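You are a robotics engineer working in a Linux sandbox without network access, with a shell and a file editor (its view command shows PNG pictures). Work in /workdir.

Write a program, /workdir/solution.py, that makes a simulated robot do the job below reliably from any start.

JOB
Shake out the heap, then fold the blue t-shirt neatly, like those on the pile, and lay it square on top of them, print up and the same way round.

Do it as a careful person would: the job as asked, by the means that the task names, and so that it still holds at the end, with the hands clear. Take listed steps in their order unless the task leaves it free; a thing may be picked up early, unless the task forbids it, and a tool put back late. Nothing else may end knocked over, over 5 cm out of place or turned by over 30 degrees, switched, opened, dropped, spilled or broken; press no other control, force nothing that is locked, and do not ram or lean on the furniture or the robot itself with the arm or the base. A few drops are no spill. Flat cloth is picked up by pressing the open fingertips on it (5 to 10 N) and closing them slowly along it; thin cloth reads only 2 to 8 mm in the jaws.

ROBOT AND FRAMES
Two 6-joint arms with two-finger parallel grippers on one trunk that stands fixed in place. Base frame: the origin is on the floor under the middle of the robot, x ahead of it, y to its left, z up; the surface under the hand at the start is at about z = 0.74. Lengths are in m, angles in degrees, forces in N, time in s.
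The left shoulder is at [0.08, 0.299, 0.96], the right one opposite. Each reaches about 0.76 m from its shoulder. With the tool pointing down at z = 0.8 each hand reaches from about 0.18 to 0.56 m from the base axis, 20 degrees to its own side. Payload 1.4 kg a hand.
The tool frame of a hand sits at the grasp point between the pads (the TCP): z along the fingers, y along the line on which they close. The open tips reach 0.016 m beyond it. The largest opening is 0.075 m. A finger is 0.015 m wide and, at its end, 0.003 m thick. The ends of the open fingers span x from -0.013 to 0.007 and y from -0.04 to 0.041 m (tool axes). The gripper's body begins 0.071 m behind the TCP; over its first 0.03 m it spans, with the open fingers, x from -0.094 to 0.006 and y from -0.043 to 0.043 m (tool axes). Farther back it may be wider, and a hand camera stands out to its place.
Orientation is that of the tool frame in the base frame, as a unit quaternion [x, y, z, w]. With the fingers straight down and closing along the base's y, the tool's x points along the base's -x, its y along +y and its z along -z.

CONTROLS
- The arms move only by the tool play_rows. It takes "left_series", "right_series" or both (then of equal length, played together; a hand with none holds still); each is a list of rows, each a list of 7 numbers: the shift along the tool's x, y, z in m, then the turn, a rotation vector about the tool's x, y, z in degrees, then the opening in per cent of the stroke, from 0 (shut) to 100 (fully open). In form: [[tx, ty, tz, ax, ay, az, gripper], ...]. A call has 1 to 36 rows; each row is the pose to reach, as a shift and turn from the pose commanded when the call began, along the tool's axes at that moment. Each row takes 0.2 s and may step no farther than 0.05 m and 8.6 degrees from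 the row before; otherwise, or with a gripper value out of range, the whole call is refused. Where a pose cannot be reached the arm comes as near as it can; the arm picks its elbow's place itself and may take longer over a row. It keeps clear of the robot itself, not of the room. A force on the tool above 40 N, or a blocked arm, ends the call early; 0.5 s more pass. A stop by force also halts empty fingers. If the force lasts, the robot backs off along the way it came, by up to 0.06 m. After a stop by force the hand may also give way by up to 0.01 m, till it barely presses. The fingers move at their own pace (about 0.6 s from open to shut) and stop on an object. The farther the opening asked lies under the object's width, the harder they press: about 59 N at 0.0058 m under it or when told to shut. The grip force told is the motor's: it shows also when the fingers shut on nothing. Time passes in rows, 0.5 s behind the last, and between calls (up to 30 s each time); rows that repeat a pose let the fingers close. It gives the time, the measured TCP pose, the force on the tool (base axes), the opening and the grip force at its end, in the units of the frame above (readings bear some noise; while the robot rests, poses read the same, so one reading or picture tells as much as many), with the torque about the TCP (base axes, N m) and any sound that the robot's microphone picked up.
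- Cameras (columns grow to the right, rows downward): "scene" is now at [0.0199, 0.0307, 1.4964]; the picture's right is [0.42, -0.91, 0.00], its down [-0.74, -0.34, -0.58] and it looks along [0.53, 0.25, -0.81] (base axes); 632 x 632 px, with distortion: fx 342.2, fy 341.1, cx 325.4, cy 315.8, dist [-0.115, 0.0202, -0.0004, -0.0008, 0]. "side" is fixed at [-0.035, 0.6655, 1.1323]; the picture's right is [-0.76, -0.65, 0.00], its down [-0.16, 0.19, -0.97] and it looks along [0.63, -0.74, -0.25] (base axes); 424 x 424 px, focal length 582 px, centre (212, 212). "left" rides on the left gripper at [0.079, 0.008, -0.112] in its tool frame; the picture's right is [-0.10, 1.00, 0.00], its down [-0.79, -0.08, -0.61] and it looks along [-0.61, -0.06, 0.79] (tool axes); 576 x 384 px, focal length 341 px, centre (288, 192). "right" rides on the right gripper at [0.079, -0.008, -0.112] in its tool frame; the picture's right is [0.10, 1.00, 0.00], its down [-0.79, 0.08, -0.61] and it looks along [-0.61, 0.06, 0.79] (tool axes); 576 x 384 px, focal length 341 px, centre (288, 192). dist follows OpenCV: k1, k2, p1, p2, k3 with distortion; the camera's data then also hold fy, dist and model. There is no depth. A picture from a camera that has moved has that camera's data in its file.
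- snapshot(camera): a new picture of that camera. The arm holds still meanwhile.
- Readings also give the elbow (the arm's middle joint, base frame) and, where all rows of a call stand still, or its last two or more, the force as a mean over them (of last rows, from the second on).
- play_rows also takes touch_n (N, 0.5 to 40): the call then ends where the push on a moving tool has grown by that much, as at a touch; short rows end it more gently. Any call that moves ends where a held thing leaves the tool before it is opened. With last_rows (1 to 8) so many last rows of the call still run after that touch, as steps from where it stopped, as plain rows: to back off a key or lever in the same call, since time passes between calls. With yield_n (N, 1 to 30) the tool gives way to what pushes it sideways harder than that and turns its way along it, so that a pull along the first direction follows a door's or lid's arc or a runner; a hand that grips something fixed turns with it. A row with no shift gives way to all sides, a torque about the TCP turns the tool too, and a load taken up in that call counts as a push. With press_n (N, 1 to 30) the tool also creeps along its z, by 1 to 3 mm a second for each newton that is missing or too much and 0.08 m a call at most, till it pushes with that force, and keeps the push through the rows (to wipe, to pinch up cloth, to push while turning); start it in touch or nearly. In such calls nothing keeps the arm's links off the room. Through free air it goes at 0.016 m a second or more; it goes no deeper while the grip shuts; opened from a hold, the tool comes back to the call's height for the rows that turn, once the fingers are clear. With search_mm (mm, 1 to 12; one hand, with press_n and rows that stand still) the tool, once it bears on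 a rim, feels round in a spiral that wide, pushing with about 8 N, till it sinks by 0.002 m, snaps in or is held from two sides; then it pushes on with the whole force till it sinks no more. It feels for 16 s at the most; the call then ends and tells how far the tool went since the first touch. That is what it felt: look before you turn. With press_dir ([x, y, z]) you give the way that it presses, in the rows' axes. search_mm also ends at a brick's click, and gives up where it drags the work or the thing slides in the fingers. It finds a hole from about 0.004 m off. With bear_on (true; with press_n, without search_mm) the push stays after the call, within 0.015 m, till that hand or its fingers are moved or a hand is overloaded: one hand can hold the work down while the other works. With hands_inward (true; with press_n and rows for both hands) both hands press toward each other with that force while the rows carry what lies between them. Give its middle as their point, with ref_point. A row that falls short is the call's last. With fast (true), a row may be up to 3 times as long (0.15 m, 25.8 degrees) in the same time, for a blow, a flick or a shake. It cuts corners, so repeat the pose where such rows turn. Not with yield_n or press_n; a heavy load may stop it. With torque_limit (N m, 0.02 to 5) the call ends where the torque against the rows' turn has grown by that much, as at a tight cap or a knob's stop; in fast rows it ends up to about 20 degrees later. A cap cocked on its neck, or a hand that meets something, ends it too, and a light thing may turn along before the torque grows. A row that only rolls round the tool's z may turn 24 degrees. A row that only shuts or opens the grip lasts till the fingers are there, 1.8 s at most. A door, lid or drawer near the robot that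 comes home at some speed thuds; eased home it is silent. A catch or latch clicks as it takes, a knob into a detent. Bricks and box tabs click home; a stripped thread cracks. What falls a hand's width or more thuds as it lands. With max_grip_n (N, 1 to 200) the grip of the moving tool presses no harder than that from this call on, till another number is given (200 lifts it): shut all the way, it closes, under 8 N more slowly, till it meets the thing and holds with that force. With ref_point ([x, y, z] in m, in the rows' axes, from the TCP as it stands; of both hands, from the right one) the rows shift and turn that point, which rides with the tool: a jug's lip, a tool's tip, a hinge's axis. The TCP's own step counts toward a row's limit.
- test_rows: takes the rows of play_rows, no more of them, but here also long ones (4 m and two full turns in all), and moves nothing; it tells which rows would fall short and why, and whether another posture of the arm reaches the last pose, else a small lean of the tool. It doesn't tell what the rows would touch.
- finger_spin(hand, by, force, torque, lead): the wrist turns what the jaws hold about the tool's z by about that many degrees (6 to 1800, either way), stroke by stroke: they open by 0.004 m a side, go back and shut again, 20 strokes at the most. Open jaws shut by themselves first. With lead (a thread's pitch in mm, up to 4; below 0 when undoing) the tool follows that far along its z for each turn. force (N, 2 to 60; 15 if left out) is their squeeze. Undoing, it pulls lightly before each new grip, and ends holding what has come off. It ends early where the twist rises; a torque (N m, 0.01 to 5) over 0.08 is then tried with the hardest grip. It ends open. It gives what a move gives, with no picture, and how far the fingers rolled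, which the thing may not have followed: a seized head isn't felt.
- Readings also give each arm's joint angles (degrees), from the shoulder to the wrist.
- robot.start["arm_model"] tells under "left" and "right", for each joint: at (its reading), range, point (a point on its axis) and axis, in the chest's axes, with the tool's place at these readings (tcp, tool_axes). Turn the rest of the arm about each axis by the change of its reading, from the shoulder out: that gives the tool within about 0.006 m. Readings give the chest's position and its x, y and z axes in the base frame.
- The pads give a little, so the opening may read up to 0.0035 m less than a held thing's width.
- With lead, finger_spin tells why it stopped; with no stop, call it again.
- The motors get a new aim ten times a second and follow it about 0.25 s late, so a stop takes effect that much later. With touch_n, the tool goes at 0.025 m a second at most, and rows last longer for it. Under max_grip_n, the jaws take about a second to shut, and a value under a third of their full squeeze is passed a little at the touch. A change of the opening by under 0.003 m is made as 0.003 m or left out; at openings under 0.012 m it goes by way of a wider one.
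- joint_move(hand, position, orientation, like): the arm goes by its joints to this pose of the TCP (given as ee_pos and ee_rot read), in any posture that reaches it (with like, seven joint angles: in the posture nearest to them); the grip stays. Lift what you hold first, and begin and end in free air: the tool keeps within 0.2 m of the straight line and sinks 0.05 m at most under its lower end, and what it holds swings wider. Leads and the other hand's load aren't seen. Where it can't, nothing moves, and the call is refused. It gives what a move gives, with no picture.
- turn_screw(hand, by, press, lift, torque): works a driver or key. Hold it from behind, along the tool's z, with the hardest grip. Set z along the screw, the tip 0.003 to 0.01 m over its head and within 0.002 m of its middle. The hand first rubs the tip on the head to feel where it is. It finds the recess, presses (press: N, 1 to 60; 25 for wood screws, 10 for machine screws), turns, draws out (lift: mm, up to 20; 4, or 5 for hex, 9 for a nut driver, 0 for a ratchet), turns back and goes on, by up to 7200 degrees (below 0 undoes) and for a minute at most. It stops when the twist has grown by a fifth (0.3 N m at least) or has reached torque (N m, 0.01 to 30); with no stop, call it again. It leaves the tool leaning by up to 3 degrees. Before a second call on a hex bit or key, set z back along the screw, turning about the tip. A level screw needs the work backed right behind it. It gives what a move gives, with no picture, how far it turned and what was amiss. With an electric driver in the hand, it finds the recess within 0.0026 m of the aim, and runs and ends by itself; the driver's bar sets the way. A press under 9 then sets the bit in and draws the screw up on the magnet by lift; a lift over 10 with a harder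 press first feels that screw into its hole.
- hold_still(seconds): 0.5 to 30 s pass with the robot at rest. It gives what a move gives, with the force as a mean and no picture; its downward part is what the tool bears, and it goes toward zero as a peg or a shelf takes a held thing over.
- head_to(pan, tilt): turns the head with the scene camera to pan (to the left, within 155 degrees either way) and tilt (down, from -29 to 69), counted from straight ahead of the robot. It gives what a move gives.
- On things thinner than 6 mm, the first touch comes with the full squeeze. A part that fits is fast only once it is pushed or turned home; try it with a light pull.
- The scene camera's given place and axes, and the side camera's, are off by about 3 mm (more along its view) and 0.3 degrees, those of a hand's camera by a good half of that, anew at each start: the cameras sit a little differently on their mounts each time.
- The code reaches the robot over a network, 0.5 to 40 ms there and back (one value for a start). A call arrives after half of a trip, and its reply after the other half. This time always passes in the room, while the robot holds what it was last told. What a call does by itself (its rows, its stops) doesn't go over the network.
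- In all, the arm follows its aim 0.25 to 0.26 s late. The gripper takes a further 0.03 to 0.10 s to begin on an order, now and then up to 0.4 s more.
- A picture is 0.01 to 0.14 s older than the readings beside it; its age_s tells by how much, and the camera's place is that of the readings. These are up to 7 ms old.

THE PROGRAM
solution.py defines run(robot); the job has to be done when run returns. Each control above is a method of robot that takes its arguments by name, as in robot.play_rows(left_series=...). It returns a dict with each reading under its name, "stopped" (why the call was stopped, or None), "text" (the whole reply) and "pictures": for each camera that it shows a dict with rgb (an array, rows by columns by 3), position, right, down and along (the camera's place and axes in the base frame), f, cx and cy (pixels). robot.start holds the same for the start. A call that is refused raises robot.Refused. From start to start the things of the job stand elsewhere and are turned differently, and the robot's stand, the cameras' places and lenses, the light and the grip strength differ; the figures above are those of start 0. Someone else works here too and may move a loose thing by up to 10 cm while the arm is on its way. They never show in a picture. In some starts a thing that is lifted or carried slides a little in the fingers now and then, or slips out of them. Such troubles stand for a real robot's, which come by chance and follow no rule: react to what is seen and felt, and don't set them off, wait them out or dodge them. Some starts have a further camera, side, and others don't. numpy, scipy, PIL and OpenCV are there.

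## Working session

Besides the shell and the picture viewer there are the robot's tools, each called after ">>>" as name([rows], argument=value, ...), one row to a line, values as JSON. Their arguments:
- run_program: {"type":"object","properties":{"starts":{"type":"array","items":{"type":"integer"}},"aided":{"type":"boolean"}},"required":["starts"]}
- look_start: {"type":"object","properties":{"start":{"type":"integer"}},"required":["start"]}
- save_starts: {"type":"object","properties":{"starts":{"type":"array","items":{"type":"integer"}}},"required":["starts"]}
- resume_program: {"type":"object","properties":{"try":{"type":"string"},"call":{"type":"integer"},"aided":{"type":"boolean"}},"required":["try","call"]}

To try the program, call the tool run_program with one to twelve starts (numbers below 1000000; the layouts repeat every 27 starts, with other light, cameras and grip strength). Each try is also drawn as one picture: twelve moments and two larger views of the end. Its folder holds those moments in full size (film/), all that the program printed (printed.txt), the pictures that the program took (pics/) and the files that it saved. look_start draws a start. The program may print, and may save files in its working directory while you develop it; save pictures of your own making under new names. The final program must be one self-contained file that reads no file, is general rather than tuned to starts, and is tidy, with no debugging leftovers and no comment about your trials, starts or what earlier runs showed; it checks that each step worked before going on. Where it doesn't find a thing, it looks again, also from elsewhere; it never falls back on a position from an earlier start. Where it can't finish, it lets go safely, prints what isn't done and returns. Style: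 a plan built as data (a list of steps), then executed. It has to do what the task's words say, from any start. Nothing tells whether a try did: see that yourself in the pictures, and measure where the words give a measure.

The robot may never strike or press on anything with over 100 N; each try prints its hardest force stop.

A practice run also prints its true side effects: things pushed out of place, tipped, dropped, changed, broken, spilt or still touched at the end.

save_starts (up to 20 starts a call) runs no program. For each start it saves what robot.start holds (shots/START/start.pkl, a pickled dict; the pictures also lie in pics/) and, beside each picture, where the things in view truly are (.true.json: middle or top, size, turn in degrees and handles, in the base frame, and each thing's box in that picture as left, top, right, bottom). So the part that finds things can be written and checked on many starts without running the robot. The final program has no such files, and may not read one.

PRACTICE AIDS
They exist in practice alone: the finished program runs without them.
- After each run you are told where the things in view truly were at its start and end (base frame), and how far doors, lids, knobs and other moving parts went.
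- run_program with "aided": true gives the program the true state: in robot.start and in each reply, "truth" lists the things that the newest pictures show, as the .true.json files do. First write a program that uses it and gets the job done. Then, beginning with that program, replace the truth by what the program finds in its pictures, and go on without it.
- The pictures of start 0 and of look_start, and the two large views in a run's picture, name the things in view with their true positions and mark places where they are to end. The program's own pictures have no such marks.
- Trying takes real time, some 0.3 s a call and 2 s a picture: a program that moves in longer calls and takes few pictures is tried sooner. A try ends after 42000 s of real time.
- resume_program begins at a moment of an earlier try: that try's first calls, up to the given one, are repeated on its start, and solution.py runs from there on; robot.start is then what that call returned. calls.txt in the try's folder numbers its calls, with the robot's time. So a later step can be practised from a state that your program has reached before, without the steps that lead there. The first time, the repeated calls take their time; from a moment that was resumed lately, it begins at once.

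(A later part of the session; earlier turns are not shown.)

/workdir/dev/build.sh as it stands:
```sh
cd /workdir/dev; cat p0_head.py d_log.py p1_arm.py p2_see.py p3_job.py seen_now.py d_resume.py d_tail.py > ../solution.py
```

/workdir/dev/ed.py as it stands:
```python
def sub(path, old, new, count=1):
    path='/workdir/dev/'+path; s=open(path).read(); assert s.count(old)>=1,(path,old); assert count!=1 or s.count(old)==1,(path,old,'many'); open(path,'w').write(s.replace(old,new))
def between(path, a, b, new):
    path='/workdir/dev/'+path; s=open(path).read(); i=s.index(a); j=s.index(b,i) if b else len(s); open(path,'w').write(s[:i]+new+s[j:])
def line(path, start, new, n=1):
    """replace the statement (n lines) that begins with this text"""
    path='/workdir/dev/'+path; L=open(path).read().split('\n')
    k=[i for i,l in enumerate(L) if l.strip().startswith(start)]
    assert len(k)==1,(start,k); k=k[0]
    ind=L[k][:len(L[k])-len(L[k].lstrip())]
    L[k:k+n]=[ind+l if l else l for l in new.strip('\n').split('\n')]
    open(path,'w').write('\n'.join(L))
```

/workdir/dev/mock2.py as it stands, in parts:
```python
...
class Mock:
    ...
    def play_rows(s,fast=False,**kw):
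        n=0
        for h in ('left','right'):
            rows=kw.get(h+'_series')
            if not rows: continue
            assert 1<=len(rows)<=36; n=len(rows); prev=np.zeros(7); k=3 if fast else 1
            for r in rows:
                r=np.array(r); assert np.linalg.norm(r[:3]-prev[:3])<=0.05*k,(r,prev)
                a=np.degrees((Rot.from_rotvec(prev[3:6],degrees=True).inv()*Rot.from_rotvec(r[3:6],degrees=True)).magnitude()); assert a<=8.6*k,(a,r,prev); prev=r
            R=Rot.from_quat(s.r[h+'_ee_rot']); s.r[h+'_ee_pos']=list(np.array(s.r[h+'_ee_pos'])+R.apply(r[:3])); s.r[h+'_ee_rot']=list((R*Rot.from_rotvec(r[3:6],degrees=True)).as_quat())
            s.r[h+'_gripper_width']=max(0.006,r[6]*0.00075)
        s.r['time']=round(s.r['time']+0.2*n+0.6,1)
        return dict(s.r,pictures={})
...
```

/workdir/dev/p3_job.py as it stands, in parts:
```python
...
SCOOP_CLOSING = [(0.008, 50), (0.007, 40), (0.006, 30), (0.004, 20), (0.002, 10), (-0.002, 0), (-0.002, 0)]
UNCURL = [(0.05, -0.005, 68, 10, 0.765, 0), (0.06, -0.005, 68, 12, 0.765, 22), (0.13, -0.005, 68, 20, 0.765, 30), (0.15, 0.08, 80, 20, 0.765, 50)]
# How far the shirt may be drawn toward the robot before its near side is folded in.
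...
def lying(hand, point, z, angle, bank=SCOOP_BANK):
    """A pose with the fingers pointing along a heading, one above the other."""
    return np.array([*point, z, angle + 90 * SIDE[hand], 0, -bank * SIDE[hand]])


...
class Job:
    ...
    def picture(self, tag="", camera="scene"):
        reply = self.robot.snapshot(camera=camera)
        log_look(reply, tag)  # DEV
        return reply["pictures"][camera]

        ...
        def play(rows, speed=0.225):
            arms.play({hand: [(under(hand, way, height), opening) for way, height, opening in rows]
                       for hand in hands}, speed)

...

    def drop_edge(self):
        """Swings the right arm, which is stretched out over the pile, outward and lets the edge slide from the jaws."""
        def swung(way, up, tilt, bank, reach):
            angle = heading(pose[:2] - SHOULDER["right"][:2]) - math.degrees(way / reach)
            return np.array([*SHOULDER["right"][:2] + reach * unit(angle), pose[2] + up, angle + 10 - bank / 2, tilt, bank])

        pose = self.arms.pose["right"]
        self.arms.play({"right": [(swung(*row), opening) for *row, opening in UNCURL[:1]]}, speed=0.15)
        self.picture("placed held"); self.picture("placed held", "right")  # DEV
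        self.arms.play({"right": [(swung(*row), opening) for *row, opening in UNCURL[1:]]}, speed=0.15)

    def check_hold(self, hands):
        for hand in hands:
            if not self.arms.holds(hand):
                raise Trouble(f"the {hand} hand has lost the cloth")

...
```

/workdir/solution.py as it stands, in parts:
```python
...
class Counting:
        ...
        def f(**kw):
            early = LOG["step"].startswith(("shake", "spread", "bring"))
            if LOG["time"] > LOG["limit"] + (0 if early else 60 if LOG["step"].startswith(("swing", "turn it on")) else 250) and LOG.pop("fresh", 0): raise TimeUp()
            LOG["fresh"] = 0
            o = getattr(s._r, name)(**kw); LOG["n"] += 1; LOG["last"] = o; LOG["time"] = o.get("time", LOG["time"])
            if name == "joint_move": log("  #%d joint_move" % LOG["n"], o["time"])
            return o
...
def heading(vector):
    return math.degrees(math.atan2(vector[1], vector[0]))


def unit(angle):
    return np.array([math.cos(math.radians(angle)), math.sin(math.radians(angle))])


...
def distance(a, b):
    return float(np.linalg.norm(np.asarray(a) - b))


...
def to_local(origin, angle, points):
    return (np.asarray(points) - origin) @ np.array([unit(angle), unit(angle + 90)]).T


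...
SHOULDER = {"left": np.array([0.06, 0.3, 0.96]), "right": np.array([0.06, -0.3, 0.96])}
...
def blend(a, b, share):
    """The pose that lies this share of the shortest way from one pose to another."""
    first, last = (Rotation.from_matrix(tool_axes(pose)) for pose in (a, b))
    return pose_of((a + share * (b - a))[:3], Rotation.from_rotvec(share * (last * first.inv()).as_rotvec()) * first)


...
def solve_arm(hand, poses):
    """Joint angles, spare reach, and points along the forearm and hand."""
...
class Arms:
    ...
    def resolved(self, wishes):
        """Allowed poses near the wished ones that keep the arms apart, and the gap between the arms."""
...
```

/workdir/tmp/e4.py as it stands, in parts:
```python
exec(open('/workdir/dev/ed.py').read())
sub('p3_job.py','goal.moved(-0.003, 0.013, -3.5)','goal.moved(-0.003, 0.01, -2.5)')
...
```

```bash
cd /workdir && python3 - <<'EOF'
exec(open('/workdir/dev/ed.py').read())
between('p3_job.py','    def drop_edge(self','    def check_hold','''    def drop_edge(self):
        """Swings the right arm, which is stretched out over the pile, outward and lets the edge slide from the jaws."""
        def swung(way, up, share):
            angle = heading(pose[:2] - shoulder) - math.degrees(way / FULL_REACH)
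            flat = lying("right", shoulder + FULL_REACH * unit(angle), pose[2] + up, angle)
            return np.append(flat[:3], blend(pose, flat, share)[3:])

        pose, shoulder = self.arms.pose["right"], SHOULDER["right"][:2]
        self.arms.play({"right": [(swung(*row), opening) for *row, opening in UNCURL if not opening]}, speed=0.15)
        self.picture("placed held"); self.picture("placed held", "right")  # DEV
        self.arms.play({"right": [(swung(*row), opening) for *row, opening in UNCURL if opening]}, speed=0.15)

''')
line('p3_job.py','UNCURL = ','''FULL_REACH = 0.76
UNCURL = [(0.015, 0, 0.2, 0), (0.03, -0.004, 0.4, 0), (0.04, -0.008, 0.55, 0), (0.045, -0.01, 0.6, 25), (0.08, -0.02, 0.8, 30), (0.13, -0.02, 1, 30), (0.15, 0.05, 1, 30)]''')
sub('mock2.py',"            s.r[h+'_gripper_width']=","            s.r[h+'_gripper_width']=")
EOF
sh dev/build.sh; python3 - <<'EOF'
exec(open('/workdir/solution.py').read().split('_run = run')[0])
np.set_printoptions(precision=3,suppress=True)
class A(Arms):
    def __init__(s): s.pile=(np.array([0.723,-0.091]),37); s.pose={'left':np.array([0.712,-0.002,0.796,72,0,-74])}
a=A(); pose=np.array([0.766,-0.096,0.858,40,60,-26]); sh=SHOULDER['right'][:2]; a.pose['right']=pose; print(distance(pose[:2],sh))
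for way,up,share,_ in UNCURL:
    angle=heading(pose[:2]-sh)-math.degrees(way/FULL_REACH); f=lying('right',sh+FULL_REACH*unit(angle),pose[2]+up,angle); p=np.append(f[:3],blend(pose,f,share)[3:])
    print(p,a.resolved({'right':p})[0]['right']-p,solve_arm('right',p[None])[1],to_local(*a.pile,p[:2]))
EOF
```

```text
0.734882303501724
[ 0.794 -0.103  0.858 26.716 65.402 -4.722] [  0.      0.      0.015   0.      6.    -30.   ] [-0.013] [ 0.049 -0.053]
[ 0.798 -0.118  0.854 14.6   66.203 17.203] [ 0.    0.    0.03 -6.    6.    0.  ] [-0.009] [ 0.044 -0.067]
[ 0.8   -0.128  0.85   4.079 63.449 33.496] [  0.      0.      0.015 -12.      0.      6.   ] [-0.005] [ 0.04  -0.076]
[ 0.801 -0.133  0.848 -0.21  61.627 38.796] [0.    0.    0.015 0.    6.    6.   ] [-0.004] [ 0.038 -0.08 ]
[  0.808  -0.167   0.838 -26.923  45.248  58.055] [ 0.  0.  0. -6.  0.  0.] [0.003] [ 0.022 -0.112]
[  0.815  -0.216   0.838 -83.684   0.     66.   ] [0. 0. 0. 0. 0. 0.] [0.008] [-0.002 -0.156]
[  0.817  -0.236   0.908 -85.192   0.     66.   ] [0. 0. 0. 0. 0. 0.] [0.006] [-0.012 -0.173]
```

```bash
cd /workdir && ls && ls keep dev && grep -n "UNCURL\|FULL_REACH\|def drop_edge\|def stroke" dev/*.py | head -20 && diff <(sed -n '/def drop_edge/,/^    def [a-z_]*(self/p' keep/solution_059.py) <(sed -n '/def drop_edge/,/^    def [a-z_]*(self/p' dev/p3_job.py)
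```

```text
dev
keep
pics
runs
shots
solution.py
start0
tmp
dev:
all.py
brief.sh
build.sh
buildx.sh
chain.py
col.py
d_exp1.py
d_exp2.py
d_log.py
d_resume.py
d_tail.py
e1.py
e2.py
e3.py
e4.py
e5.py
ed.py
ends.py
exp.py
exp_smooth.py
expres.py
farv.py
fin.py
final.py
geo.py
grid.py
half.py
hands.py
hemx.py
ik.py
judge.py
keep.sh
kin.py
lab.py
lib0.py
mock.py
mock2.py
mont.py
near.py
over.py
p0_head.py
p1_026_old.py
p1_027_old.py
p1_028_old.py
p1_034_old.py
p1_035_old.py
p1_040_old.py
p1_059_old.py
p1_arm.py
p1_five_old.py
p1_old.py
p2_027_old.py
p2_028_old.py
p2_035_old.py
p2_040_old.py
p2_058_old.py
p2_059_old.py
p2_old.py
p2_see.py
p3_017_old.py
p3_018_old.py
p3_020_old.py
p3_022_old.py
p3_026_old.py
p3_027_old.py
p3_028_old.py
p3_034_old.py
p3_035_old.py
p3_040_old.py
p3_042_old.py
p3_047_old.py
p3_058_old.py
p3_059_old.py
p3_flap_old.py
p3_job.py
p3_shoulder_old.py
p3_side_old.py
piles.pkl
pinches.py
replay.py
room.py
same.py
scoops.py
seen.py
seen2.py
seen_now.py
seq.py
shift.py
short.sh
sights.py
slant.py
slant2.py
stackcheck.py
steps.py
suncheck.py
tops.py
touch.py
vis0.py
widths.sh
wrapper.py
x_swing.py

keep:
017_start0
017_start1
017_start10
017_start11
017_start13
017_start2
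017_start3
017_start4
017_start5
017_start6
017_start7
017_start8
018_start0
019_start0
020_start0
021_start0
022_start0
023_start0
024_start0
025_start0
026_start0
027_start108
027_start109
027_start110
027_start111
027_start112
027_start113
027_start114
027_start116
027_start121
027_start123
027_start124
027_start129
028_start135
028_start136
028_start137
028_start138
028_start139
028_start141
028_start142
028_start143
028_start144
028_start148
028_start151
028_start158
035_start164
035_start168
035_start174
035_start175
035_start176
035_start177
035_start179
035_start180
035_start181
035_start182
035_start185
035_start187
040_start189
040_start190
040_start192
040_start193
040_start194
040_start197
040_start198
040_start199
040_start200
040_start204
040_start210
040_start214
042_start215
042_start217
042_start220
042_start224
042_start226
042_start229
042_start231
042_start235
042_start238
042_start239
042_start240
042_start241
047_start243
047_start245
047_start246
047_start248
047_start251
047_start252
047_start254
047_start256
047_start258
047_start260
047_start263
047_start268
058_start271
058_start276
058_start277
058_start280
058_start282
058_start284
058_start286
058_start288
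058_start289
058_start290
058_start291
058_start294
solution_059.py
survey
dev/p3_047_old.py:269:    def stroke(self, frame, level):
dev/p3_058_old.py:275:    def stroke(self, frame, level):
dev/p3_059_old.py:275:    def stroke(self, frame, level):
dev/p3_job.py:19:FULL_REACH = 0.76
dev/p3_job.py:20:UNCURL = [(0.015, 0, 0.2, 0), (0.03, -0.004, 0.4, 0), (0.04, -0.008, 0.55, 0), (0.045, -0.01, 0.6, 25), (0.08, -0.02, 0.8, 30), (0.13, -0.02, 1, 30), (0.15, 0.05, 1, 30)]
dev/p3_job.py:282:    def drop_edge(self):
dev/p3_job.py:285:            angle = heading(pose[:2] - shoulder) - math.degrees(way / FULL_REACH)
dev/p3_job.py:286:            flat = lying("right", shoulder + FULL_REACH * unit(angle), pose[2] + up, angle)
dev/p3_job.py:290:        self.arms.play({"right": [(swung(*row), opening) for *row, opening in UNCURL if not opening]}, speed=0.15)
dev/p3_job.py:292:        self.arms.play({"right": [(swung(*row), opening) for *row, opening in UNCURL if opening]}, speed=0.15)
dev/p3_job.py:325:    def stroke(self, frame, level):
1,5c1,6
<     def drop_edge(self, angle):
<         """Opens the right hand that is stretched out over the pile and takes it up and away along a heading."""
<         def away(out, up):
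<             point = within_reach("right", self.arms.pose["right"][:2] + out * unit(angle), 0.775)
<             return facing("right", point, PILE_TOP + up, 80), None
---
>     def drop_edge(self):
>         """Swings the right arm, which is stretched out over the pile, outward and lets the edge slide from the jaws."""
>         def swung(way, up, share):
>             angle = heading(pose[:2] - shoulder) - math.degrees(way / FULL_REACH)
>             flat = lying("right", shoulder + FULL_REACH * unit(angle), pose[2] + up, angle)
>             return np.append(flat[:3], blend(pose, flat, share)[3:])
7c8,11
<         self.arms.play({"right": [(None, 70), (None, 70), away(0.04, 0.11), away(0.06, 0.17)]}, speed=0.15)
---
>         pose, shoulder = self.arms.pose["right"], SHOULDER["right"][:2]
>         self.arms.play({"right": [(swung(*row), opening) for *row, opening in UNCURL if not opening]}, speed=0.15)
>         self.picture("placed held"); self.picture("placed held", "right")  # DEV
>         self.arms.play({"right": [(swung(*row), opening) for *row, opening in UNCURL if opening]}, speed=0.15)
```

```bash
cd /workdir && cp solution.py tmp/solution_dev_061.py && cp keep/solution_059.py solution.py && sed -n 1,470p dev/p3_job.py
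```

```text
# ---------------------------------------------------------------- the job

PARK = {"left": np.array([0.17, 0.55, 0.965, 60, 5, 0]), "right": np.array([0.17, -0.55, 0.965, -60, 5, 0])}
STRIP_WIDTH, SHOULDER_REACH, PACKET_HEADING, DRAG_HEADING = 0.21, 0.615, -6, 150
# Rows of the swing that lays the shirt out: place along the shirt, height, and share of the hands' turn.
FLING = [(0.34, 0.54, 0), (0.22, 0.53, 0), (0.1, 0.53, 0), (0.1, 0.515, 0), (0.1, 0.43, 0.03), (0.165, 0.33, 0.16),
         (0.24, 0.26, 0.3), (0.3, 0.2, 0.44), (0.35, 0.145, 0.58), (0.39, 0.095, 0.72), (0.42, 0.055, 0.85),
         (0.44, 0.028, 0.95), (0.452, 0.012, 1)]
# Waypoints for turning the shirt over by a held line: way still to go, height, and bank of the hands.
TURN_OVER = [(0.44, 0.43, 15), (0.36, 0.35, 15), (0.15, 0.165, 15), (0.06, 0.08, 15), (0.0, 0.012, 15)]
TURN_FOLDED = [(0.4, 0.385, 15), (0.3, 0.29, 15), (0.15, 0.165, 15), (0.06, 0.08, 15), (0.0, 0.012, 15)]
# Waypoints for folding the strip in half: share of the way, and height.
HALVING = [(0.1, 0.1), (0.3, 0.16), (0.5, 0.17), (0.7, 0.135), (0.9, 0.07), (1, 0.022)]
SCOOP_BANK, SCOOP_SKEW = 66, 40
# Rows that shut a scooping hand while its lower finger stays on the table: height and opening.
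SCOOP_CLOSING = [(0.008, 50), (0.007, 40), (0.006, 30), (0.004, 20), (0.002, 10), (-0.002, 0), (-0.002, 0)]
FULL_REACH = 0.76
UNCURL = [(0.015, 0, 0.2, 0), (0.03, -0.004, 0.4, 0), (0.04, -0.008, 0.55, 0), (0.045, -0.01, 0.6, 25), (0.08, -0.02, 0.8, 30), (0.13, -0.02, 1, 30), (0.15, 0.05, 1, 30)]
# How far the shirt may be drawn toward the robot before its near side is folded in.
DRAWS = np.arange(0.04, 0.125, 0.01)


def at_height(pose, z):
    return np.array([*pose[:2], z, *pose[3:]])


def arm_swing(hand, point):
    return Rotation.from_euler("z", heading(point[:2] - SHOULDER[hand][:2]), degrees=True)


def along_crease(points, angle, height, bank):
    """Poses of hands that face each other and hold a ridge that runs along a heading."""
    heights = TABLE + np.broadcast_to(height, 2)
    return {hand: np.array([*points[hand], heights[k], angle + 180 * k, 5, bank * SIDE[hand]])
            for k, hand in enumerate(HANDS)}


def lying(hand, point, z, angle, bank=SCOOP_BANK):
    """A pose with the fingers pointing along a heading, one above the other."""
    return np.array([*point, z, angle + 90 * SIDE[hand], 0, -bank * SIDE[hand]])


def within_reach(hand, point, reach):
    away = point - SHOULDER[hand][:2]
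    return point - max(0, np.linalg.norm(away) - reach) * unit(heading(away))


def roomiest(table, side, angles, on_table, in_reach, nearest=0.24):
    """The placing that best keeps some points on the free table top and others within a hand's reach."""
    x, y, angle = (a.ravel() for a in np.meshgrid(np.arange(0.22, 0.6, 0.008), np.arange(-0.24, 0.56, 0.008), angles))
    cos, sin = np.cos(np.radians(angle)), np.sin(np.radians(angle))

    def placed(point):
        down, out = point[0], side * point[1]
        return np.stack([x + down * cos - out * sin, y + down * sin + out * cos], axis=-1)

    margins = [table.free.depth(placed(point)) for point in on_table]
    for hand, point, reach in in_reach:
        margins += [reach - np.linalg.norm(placed(point) - SHOULDER[hand][:2], axis=1), placed(point)[:, 0] - nearest]
    best = int(np.argmin(np.exp(-np.array(margins).clip(-0.3) / 0.012).sum(axis=0)))
    log("  station", x[best], y[best], angle[best], np.array(margins)[:, best])  # DEV
    return Placing((x[best], y[best]), angle[best], side)


class Job:
    """The steps of the plan, their checks, and what is known between them."""

    def __init__(self, robot):
        self.robot, self.arms = robot, Arms(robot)
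        self.table = self.view = self.shirt = None  # as last seen
        self.spreading = self.flat = self.face_down = self.strip = None  # where the shirt is to lie at each stage
        self.hem_toward, self.let_go_at = None, []  # how it was last laid down
        self.bare_pile = self.sun_due = None  # set once it is on its way to the pile
        self.shaken = False
        self.lines = self.layings = self.draws = self.halvings = self.scoops = 0
        self.errors_seen = {hand: [np.zeros(6)] for hand in HANDS}

    # ------------------------------------------------------------ looking

    def picture(self, tag="", camera="scene"):
        reply = self.robot.snapshot(camera=camera)
        log_look(reply, tag)  # DEV
        return reply["pictures"][camera]

    def park(self):
        arms = self.arms
        hands = [hand for hand in HANDS if distance(arms.pose[hand][:3], PARK[hand][:3]) > 0.02]
        if hands:
            arms.play({hand: [(arms.shifted(hand, up=max(0, 0.88 - arms.pose[hand][2])), None), (PARK[hand], 50)]
                       for hand in hands}, speed=0.55)
        for hand in sorted(arms.unsure):
            arms.anchor(hand)

    def lay_out(self, table):
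        """Chooses where to spread the shirt and where to fold it."""
        self.table, self.arms.pile = table, table.pile
        self.spreading = roomiest(
            table, -1, np.arange(70, 135, 3.0),
            [(0, -0.02), (0.54, -0.02), (-0.02, 0.2), (0.57, 0.2), (0.06, 0.39), (0.47, 0.39), (0.6, 0.14)],
            [("right", (0, 0), PINCH_REACH), ("left", (0.54, 0), PINCH_REACH), ("left", (0.14, 0.33), PINCH_REACH),
             ("left", (0.42, 0.33), PINCH_REACH), ("right", (0.1, 0.27), PINCH_REACH), ("right", (0, 0.4), 0.78)])
        self.flat = roomiest(
            table, 1, np.arange(-110, -55, 2.0),
            [(0.04, -0.152), (0.14, -0.18), (LENGTH + 0.015, -HALF_WIDTH), (LENGTH + 0.015, 0),
             HEM, CUFF_TOP, CUFF_LOW],
            [("left", (0.44, 0.14), 0.685), ("right", (0.04, -0.12), 0.72),
             ("right", (0.46, -0.12), 0.5), ("right", (0.48, 0.19), 0.73)])
        self.strip = roomiest(
            table, 1, np.arange(-100, -40, 2.0),
            [(0, -0.11), *((LENGTH - 0.01, out) for out in (0.17, 0.08, 0, -0.1)), (0.13, -0.16)],
            [("right", (0.035, -0.08), 0.66), ("right", (0.45, 0.16), 0.69),
             ("left", (0.36, 0.075), 0.61), ("left", (0.14, -0.195), 0.6)])
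        cuffs = [self.strip.at((0.13, out - 0.272)) for out in DRAWS]
        cramped = sum(cuff[0] < 0.23 or table.top_depth(cuff) < 0.015 for cuff in cuffs[:-1])
        hem_room = table.free.depth(self.strip.at((LENGTH + 0.015, DRAWS[cramped] + CREASE)))
        self.face_down = self.strip.moved(np.clip(hem_room, -0.035, 0), DRAWS[cramped])
        log("  pile", table.pile)  # DEV

    def look(self):
        """Takes the hands out of the way and looks for the shirt, and whether the pile is where it was."""
        self.let_go()
        if not self.table:
            return
        self.view, self.shirt = self.picture(), None
        pile = self.table.find_pile(self.view) if self.sun_due is None else None
        if pile and distance(pile[0], self.table.pile[0]) > 0.015:
            with contextlib.suppress(Trouble):
                self.lay_out(Table(self.view))
        elif pile:
            self.table.pile = pile
        shirt = self.table.shirt(self.view, TABLE)
        if shirt and shirt.area > 0.068:
            self.shirt = self.table.shirt(self.view, TABLE + 0.0007 / shirt.area)
        elif shirt and (shirt.area > 0.03 or not self.grown_pile()):
            self.shirt = self.table.shirt(self.view, TABLE + THICKNESS, THICKNESS) or shirt

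    # ------------------------------------------------------------ holding cloth

    def spot(self, hand, target):
        """The place nearest to a target where a hand can pinch the shirt."""
        shirt, points = self.shirt, self.shirt.points
        inside = np.clip(shirt.depth(target) - CELL, 0.006, 0.016) if shirt.depth(target) > 0.008 else 0.016
        at_edge = (shirt.field[shirt.mask] <= inside) | (self.table.top_depth(points) <= 0.016)
        reach = np.linalg.norm(points - SHOULDER[hand][:2], axis=1)
        out_of_reach = (reach > PINCH_REACH + 0.01) | (points[:, 0] < 0.21)
        return points[np.argmin(np.linalg.norm(points - target, axis=1) + out_of_reach + 3 * at_edge)]

    def grips(self, points, leans=None, errors=None, level=TABLE, turn=0):
        """Poses in which the hands can pinch at these points, or None."""
        wishes = {}
        for hand, point in points.items():
            away = point - SHOULDER[hand][:2]
            reach, outward = np.linalg.norm(away), heading(away)
            press = np.interp(reach, (0.16, 0.3, 0.42, 0.72), (0.005, 0.012, 0.012, 0.03))
            slide = 0.004 + 0.2 * max(0.0, reach - 0.42) ** 2  # pressed fingertips slide outward
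            wishes[hand] = facing(hand, point - slide * unit(outward), level - press)
            if leans:
                wishes[hand][3:5] = leans[hand]
            x, y, z = errors[hand] if errors else self.expected_error(hand, point)[:3]
            twist = math.copysign(turn, wishes[hand][3] - outward + SIDE[hand])
            wishes[hand][:4] -= [x, y, max(0.6 * z, -0.005), twist]
        poses, gap = self.arms.resolved(wishes)
        log("  grips", points, poses, round(gap, 3))  # DEV
        in_reach = all(distance(poses[hand][:2], wishes[hand][:2]) < 0.02 for hand in poses)
        return poses if in_reach and gap > 0.015 and min(map(self.table.top_depth, points.values())) > 0.012 else None

    def sight(self, poses, z=0.79):
        """Holds the hands over these poses; returns how far their cameras show them to be from their readings."""
        if poses is None:
            raise Trouble("the cloth is out of reach")
        self.arms.play({hand: [(at_height(pose, z + up), 50) for up in (0.06, 0.02, 0)] + [(None, None)]
                        for hand, pose in poses.items()}, speed=0.5)
        return {hand: self.sighted_error(hand, self.shirt.marks) for hand in poses}

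    def expected_error(self, hand, point):
        """Shift and turn by which a hand's reading is likely to be off over a point, from the errors seen so far."""
        return arm_swing(hand, point).apply(np.median(self.errors_seen[hand], axis=0).reshape(2, 3)).ravel()

    def sighted_error(self, hand, marks):
        tip = self.arms.position(hand)
        error = reading_error(self.picture("sight", hand), tip, marks, self.expected_error(hand, tip))
        self.errors_seen[hand].append(arm_swing(hand, tip).inv().apply(error.reshape(2, 3)).ravel())
        return error[:3]

    def pinch(self, points, leans=None, errors=None, level=TABLE, two_layers=()):
        """Presses the open fingertips on the cloth and closes them along it.

        A hand that catches too little tries farther in.
        """
        arms, middle = self.arms, self.shirt.points.mean(axis=0)
        for attempt in range(3):
            poses = self.grips(points, leans, errors, level, turn=attempt * (12 if leans else 35))
            if poses is None:
                raise Trouble("the cloth is out of reach")
            if any(arms.pose[hand][2] > level + 0.06 for hand in poses):
                arms.play({hand: [(at_height(pose, level + up), 50) for up in (0.11, 0.07)]
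                           for hand, pose in poses.items()}, speed=0.5)
            elif attempt:
                arms.play({hand: [(at_height(arms.pose[hand], level + 0.04), 50)] for hand in poses})
            heights, opening = level + np.array([0.05, 0.03, 0.01, -0.003, -0.1]), 50 + 15 * attempt
            arms.play({hand: [(at_height(pose, z), opening) for z in heights.clip(pose[2] - 0.005 * attempt)]
                       + [(None, None), (None, 0)] for hand, pose in poses.items()})
            points = {hand: point + 0.014 * unit(heading(middle - point)) for hand, point in points.items()
                      if not arms.holds(hand) or hand in two_layers and arms.width(hand) < TWO_LAYERS}
            if not points:
                return
            log("  MISS", list(points))  # DEV
            for hand in points: self.picture("missed", hand)  # DEV
        raise Trouble("the fingers catch no cloth")

    def pinch_exactly(self, points, leans=None, two_layers=()):
        errors = self.sight(self.grips(points, leans))
        self.pinch(points, leans, errors, two_layers=two_layers)
        for hand in points: self.picture("pinched", hand)  # DEV
        return errors

    def scoop(self, edges, inward, skew, bite, thickness):
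        """Slides each hand's lower finger under a point of an edge, pointing askew to its way, and grips all layers.

        A hand that catches too little goes farther in.
        Returns for each hand the height at which it feels the table, and how far in it went.
        """
        def under(hand, way, height):
            point = edges[hand] + way * unit(inward[hand]) - errors[hand][:2]
            return lying(hand, point, level[hand] + height, inward[hand] + skew * SIDE[hand])

        def play(rows, speed=0.225):
            arms.play({hand: [(under(hand, way, height), opening) for way, height, opening in rows]
                       for hand in hands}, speed)

        arms, errors = self.arms, {hand: self.expected_error(hand, edges[hand])[:3] for hand in edges}
        hands, level, bites = list(edges), {hand: TABLE - errors[hand][2] for hand in edges}, {}
        play([(-0.016, 0.12, 60)], speed=0.5)
        play([(-0.016, height, 60) for height in (0.065, 0.048, 0.036, 0.028, 0.022, 0.018)])
        self.touch_down(hands)
        level = {hand: arms.position(hand)[2] - 0.023 for hand in edges}
        way_in = [(share * bite, 0.008, 60) for share in (-0.1, 0.15, 0.4, 0.65, 0.9, 0.9)]
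        try:
            for depth in (bite, bite + 0.012, bite + 0.024):
                play(way_in + [(depth, height, opening) for height, opening in SCOOP_CLOSING])
                bites.update(dict.fromkeys(hands, depth))
                hands = [hand for hand in hands if arms.width(hand) < thickness]
                if not hands:
                    return level, bites
                self.picture("scooped")  # DEV
                way_in = [(depth, height, opening) for height, opening in SCOOP_CLOSING[-3::-1]]
                way_in += [(depth + more, 0.008, 60) for more in (0.004, 0.01, 0.01)]
            raise Trouble("the fingers do not catch all layers")
        except Trouble:
            for hand in edges:
                self.slip_out(hand, inward[hand] + 180, 0.004)
            raise

    def touch_down(self, hands):
        """Lowers each hand step by step till it sinks no more."""
        arms = self.arms
        for _ in range(5):
            heights = {hand: arms.position(hand)[2] for hand in hands}
            arms.play({hand: [(arms.shifted(hand, up=-0.007), None)] for hand in hands})
            hands = [hand for hand in hands if arms.position(hand)[2] < heights[hand] - 0.003]
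            if not hands:
                return

    def lift_off(self, hand, rise):
        """Raises a hand step by step till it is read that much higher."""
        arms = self.arms
        goal = arms.position(hand)[2] + rise
        for _ in range(6):
            z = max(goal, arms.pose[hand][2] + goal - arms.position(hand)[2] + 0.002)
            arms.play({hand: [(at_height(arms.pose[hand], z), None)]})
            if arms.position(hand)[2] > goal - 0.003:
                return

    def slip_out(self, hand, angle, rise):
        """Raises the fingers that scooped an edge, opens them and draws them out along a heading."""
        self.lift_off(hand, rise)
        way = (0, 0), (0, 0), (0.005, 0.002), (0.025, 0.005), (0.055, 0.012), (0.07, 0.055)
        self.arms.play({hand: [(self.arms.shifted(hand, out * unit(angle), up), 30) for out, up in way]})

    def drop_edge(self):
        """Swings the right arm, which is stretched out over the pile, outward and lets the edge slide from the jaws."""
        def swung(way, up, share):
            angle = heading(pose[:2] - shoulder) - math.degrees(way / FULL_REACH)
            flat = lying("right", shoulder + FULL_REACH * unit(angle), pose[2] + up, angle)
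            return np.append(flat[:3], blend(pose, flat, share)[3:])

        pose, shoulder = self.arms.pose["right"], SHOULDER["right"][:2]
        self.arms.play({"right": [(swung(*row), opening) for *row, opening in UNCURL if not opening]}, speed=0.15)
        self.picture("placed held"); self.picture("placed held", "right")  # DEV
        self.arms.play({"right": [(swung(*row), opening) for *row, opening in UNCURL if opening]}, speed=0.15)

    def check_hold(self, hands):
        for hand in hands:
            if not self.arms.holds(hand):
                raise Trouble(f"the {hand} hand has lost the cloth")

    def release(self, hands, press=0.0):
        """Opens the fingers, smoothing the pinched cloth out if they press on it, and draws them off it."""
        arms = self.arms
        self.let_go_at = [arms.position(hand)[:2] for hand in hands]
        arms.play({hand: [(arms.shifted(hand, up=-press), None), (None, 50), (arms.shifted(hand, back=0.025), None),
                          (arms.shifted(hand, up=0.025, back=0.045), None)] for hand in hands})

    def brush_off(self, angle, way):
        """Opens the fingers at the end of a fold and goes on along a heading, so that the edge falls that way."""
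        arms = self.arms
        arms.play({hand: [(None, 40)] + [(arms.shifted(hand, ahead * unit(angle), up), None) for ahead, up in way]
                   for hand in HANDS})

    def comb(self, frame, length, error):
        """Passes the open left hand just above the cloth, up to a frame's origin, so that a raised edge falls flat."""
        def over(along, height):
            return np.array([*frame.at((along, 0)), TABLE + height, frame.angle, 30, 0]) - [*error, 0, 0, 0]

        arms = self.arms
        arms.play({"right": [(arms.shifted("right", up=0.07), None), (PARK["right"], 50)]}, speed=0.55)
        way_in = over(-length / 2, 0.09), over(-length, 0.08), over(-length, 0.034)
        arms.play({"left": [(pose, 90) for pose in way_in]})
        height = 0.027 + arms.pose["left"][2] - arms.position("left")[2]
        sweep = over(0.01 - length, height), over(0, height), over(0.004, height + 0.06)
        arms.play({"left": [(pose, None) for pose in sweep]}, speed=0.15)

    def stroke(self, frame, level):
        """Settles the right half of the folded shirt: the shut right hand passes outward over it, high and then low."""
        def over(along, out, height):
            point = within_reach("right", frame.at((along, out)), 0.755)
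            return lying("right", point, level + height, heading(point - SHOULDER["right"][:2]), 62), 0

        arms = self.arms
        for height, along in itertools.product((0.042, 0.031), (0.075, 0.0)):
            arms.play({"right": [over(along, 0.01, 0.11)]}, speed=0.5)
            arms.play({"right": [over(along, 0.01, 0.06), over(along, 0.01, height - 0.006)]}, speed=0.15)
            height += arms.pose["right"][2] - arms.position("right")[2]
            sweep = [over(along, -out, height) for out in (0.03, 0.06, 0.09, 0.12)]
            arms.play({"right": sweep + [over(along, -0.13, 0.11)]}, speed=0.1)
            self.picture("smoothed"); self.side_look("smoothed")  # DEV

    def shake(self, hands):
        arms = self.arms
        arms.play({hand: [(arms.shifted(hand, up=-0.09), None), (arms.pose[hand], None)] * 2 + [(None, None)]
                   for hand in hands}, speed=0.65)
        self.check_hold(hands)

    def carry(self, stages, speed):
        self.arms.play({hand: [(stage[hand], None) for stage in stages] for hand in stages[0]}, speed=speed)

    def catch_up(self):
        """Moves the hands on by what they trail their commands along the table."""
        arms = self.arms
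        lag = {hand: (arms.pose[hand][:2] - arms.position(hand)[:2]).clip(-0.02, 0.02) for hand in HANDS}
        self.carry([{hand: arms.shifted(hand, lag[hand]) for hand in HANDS}], speed=0.1)

    def lay_line(self):
        """Lifts the shirt with the left hand, shakes it and lays it down at full length, from left to right."""
        def over(along, z, tilt):
            return {"left": facing("left", self.spreading.at((along, 0.14)), z, tilt)}

        lift = max(0.0, 0.87 - self.arms.pose["left"][2])
        self.carry([{"left": self.arms.shifted("left", up=lift)}, over(0.46, 1.36, 80)], speed=0.5)
        self.shake(["left"])
        self.carry([over(0.58, 1.33, 80), over(0.01, 0.765, 10)], speed=0.33)
        self.release(["left"])
        self.hem_toward, self.layings, self.lines = None, 0, self.lines + 1

    def lay_across(self, ends):
        """Lifts the shirt by two ends, pulls it taut, shakes it and draws it over the table toward the robot."""
        def across(out=0.22, z=1.2, tilt=70):
            start = max(0.0, (0.5 - span) / 2)
            return {hand: facing(hand, self.spreading.at((along, out)), z, tilt)
                    for hand, along in zip(HANDS, (start + span, start))}

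        arms = self.arms
        self.pinch(ends)
        span = min(0.5, distance(*map(arms.position, HANDS)) - 0.01)
        self.carry([{hand: arms.shifted(hand, up=0.1) for hand in HANDS}, across()], speed=0.4)
        for _ in range(4):
            self.check_hold(HANDS)
            slack = slack_between(self.picture("held"), *map(arms.position, HANDS))
            log("  span %.3f slack %.3f" % (span, slack))  # DEV
            if slack < 0.002 or span >= 0.56:
                break
            span = min(0.56, span + float(np.clip(slack, 0.01, 0.12)))
            self.carry([across()], speed=0.225)
            if slack < 0.02:
                break
        self.shake(HANDS)
        hang = TABLE + (0.35 if span > 0.45 else 0.43)
        self.carry([across(0.44, hang + 0.06, 80), across(0.43, hang - 0.02, 75),
                    across(0.0, TABLE + 0.145, 35), across(0.0, TABLE + 0.012, 8)], speed=0.3)
        self.release(HANDS)
        self.hem_toward = self.spreading.angle - 90

    def lay_by_hem(self, corners):
        """Lifts the shirt by its hem, shakes it, swings it out and draws it flat over the folding place."""
        def place(down, height, tilt=8, towards=self.flat.angle, yaws=None):
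            hem = Placing(self.flat.at((down, 0)), towards)
            return {hand: facing(hand, hem.at((0, SIDE[hand] * span / 2)), TABLE + height, tilt, yaws and yaws[hand])
                    for hand in HANDS}

        def swung(down, height, share):
            return {hand: np.append(pose[:3], (first[hand] + share * (last[hand] - first[hand]))[3:])
                    for hand, pose in place(down, height).items()}

        arms = self.arms
        self.layings += 1
        self.pinch_exactly(corners)
        across = arms.position("left") - arms.position("right")
        span, towards = np.linalg.norm(across), wrap(heading(across) - 90)
        untwisted = {hand: arms.pose[hand][3] + self.flat.angle - towards for hand in HANDS}
        first = arms.resolved(place(*FLING[2][:2], 80))[0]
        last = arms.resolved(place(*FLING[-1][:2], yaws=untwisted))[0]
        turning = np.linspace(towards, self.flat.angle, 2 + int(abs(towards - self.flat.angle) / 30))[:-1]
        self.carry([{hand: arms.shifted(hand, up=0.1) for hand in HANDS},
                    *(place(0.3, 0.54, 70, angle) for angle in turning), swung(*FLING[0])], speed=0.4)
        self.shake(HANDS)
        self.carry([swung(*row) for row in FLING[1:]], speed=0.7)
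        self.check_hold(HANDS)
        self.release(HANDS, press=0.018)
        self.hem_toward = self.flat.angle

    def turn_over(self, shoulder, hem, line, path, two_layers=()):
        """Lifts the flat shirt along a line from its near shoulder to its hem and lays that line on the far side."""
        def place(frame, out, height, bank):
            points = {"left": frame.at((0.03, out)), "right": frame.at((0.03 + span, out))}
            return along_crease(points, frame.angle, height, bank)

        arms, angle = self.arms, heading(hem - shoulder)
        self.pinch_exactly({"left": self.spot("left", shoulder), "right": self.spot("right", hem)},
                           {"left": (angle, 5), "right": (angle + 180, 5)}, two_layers)
        shoulder, hem = (arms.position(hand)[:2] for hand in HANDS)
        span, angle = distance(shoulder, hem) + 0.02, heading(hem - shoulder)
        stages = [place(line, -way, height, bank) for way, height, bank in path]
        self.carry([place(Placing(shoulder - 0.034 * unit(angle), angle), 0.01, 0.1, 10), stages[0]], speed=0.3)
        self.check_hold(HANDS)
        self.picture("draping")  # DEV
        self.carry(stages[1:], speed=0.2)
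        self.check_hold(HANDS)
        self.release(HANDS, press=0.008)
        self.hem_toward = self.flat.angle

    # ------------------------------------------------------------ choosing where to hold

    def reachable(self, tips):
        points = {hand: self.spot(hand, tip) for hand, tip in tips.items()}
        at_tips = all(distance(tips[hand], points[hand]) < 0.025 for hand in tips)
        return points if at_tips and self.grips(points) else None

    def hem_grips(self):
        """Points in the corners of the hem, or None."""
        shirt = self.shirt
        if self.hem_toward is None or shirt.area < 0.08:
            return None
        misfit, body = BODY.fit(shirt, self.hem_toward)
        log("  body misfit %.4f area %.3f" % (misfit, shirt.area), body.at((LENGTH, 0)), body.angle)  # DEV
        tips = {hand: shirt.tip_near(body.at((LENGTH, SIDE[hand] * HALF_WIDTH))) for hand in HANDS}
        return self.reachable(tips) if misfit < 0.0052 else None

    def cuff_grips(self):
        """Points in the two cuffs, when one shows at the far end and the other was just let go; or None."""
        cuff = self.hem_toward == self.spreading.angle - 90 and self.shirt.far_cuff(self.hem_toward)
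        if not cuff:
            return None
        ends = (self.let_go_at[0], cuff[0]) if cuff[1] > 0 else (cuff[0], self.let_go_at[1])
        points = self.reachable({hand: self.shirt.tip_near(end + 0.2 * (end - np.mean(ends, axis=0)))
                                 for hand, end in zip(HANDS, ends)})
        return points if points and distance(*points.values()) > 0.3 else None

    def loose_end(self):
```

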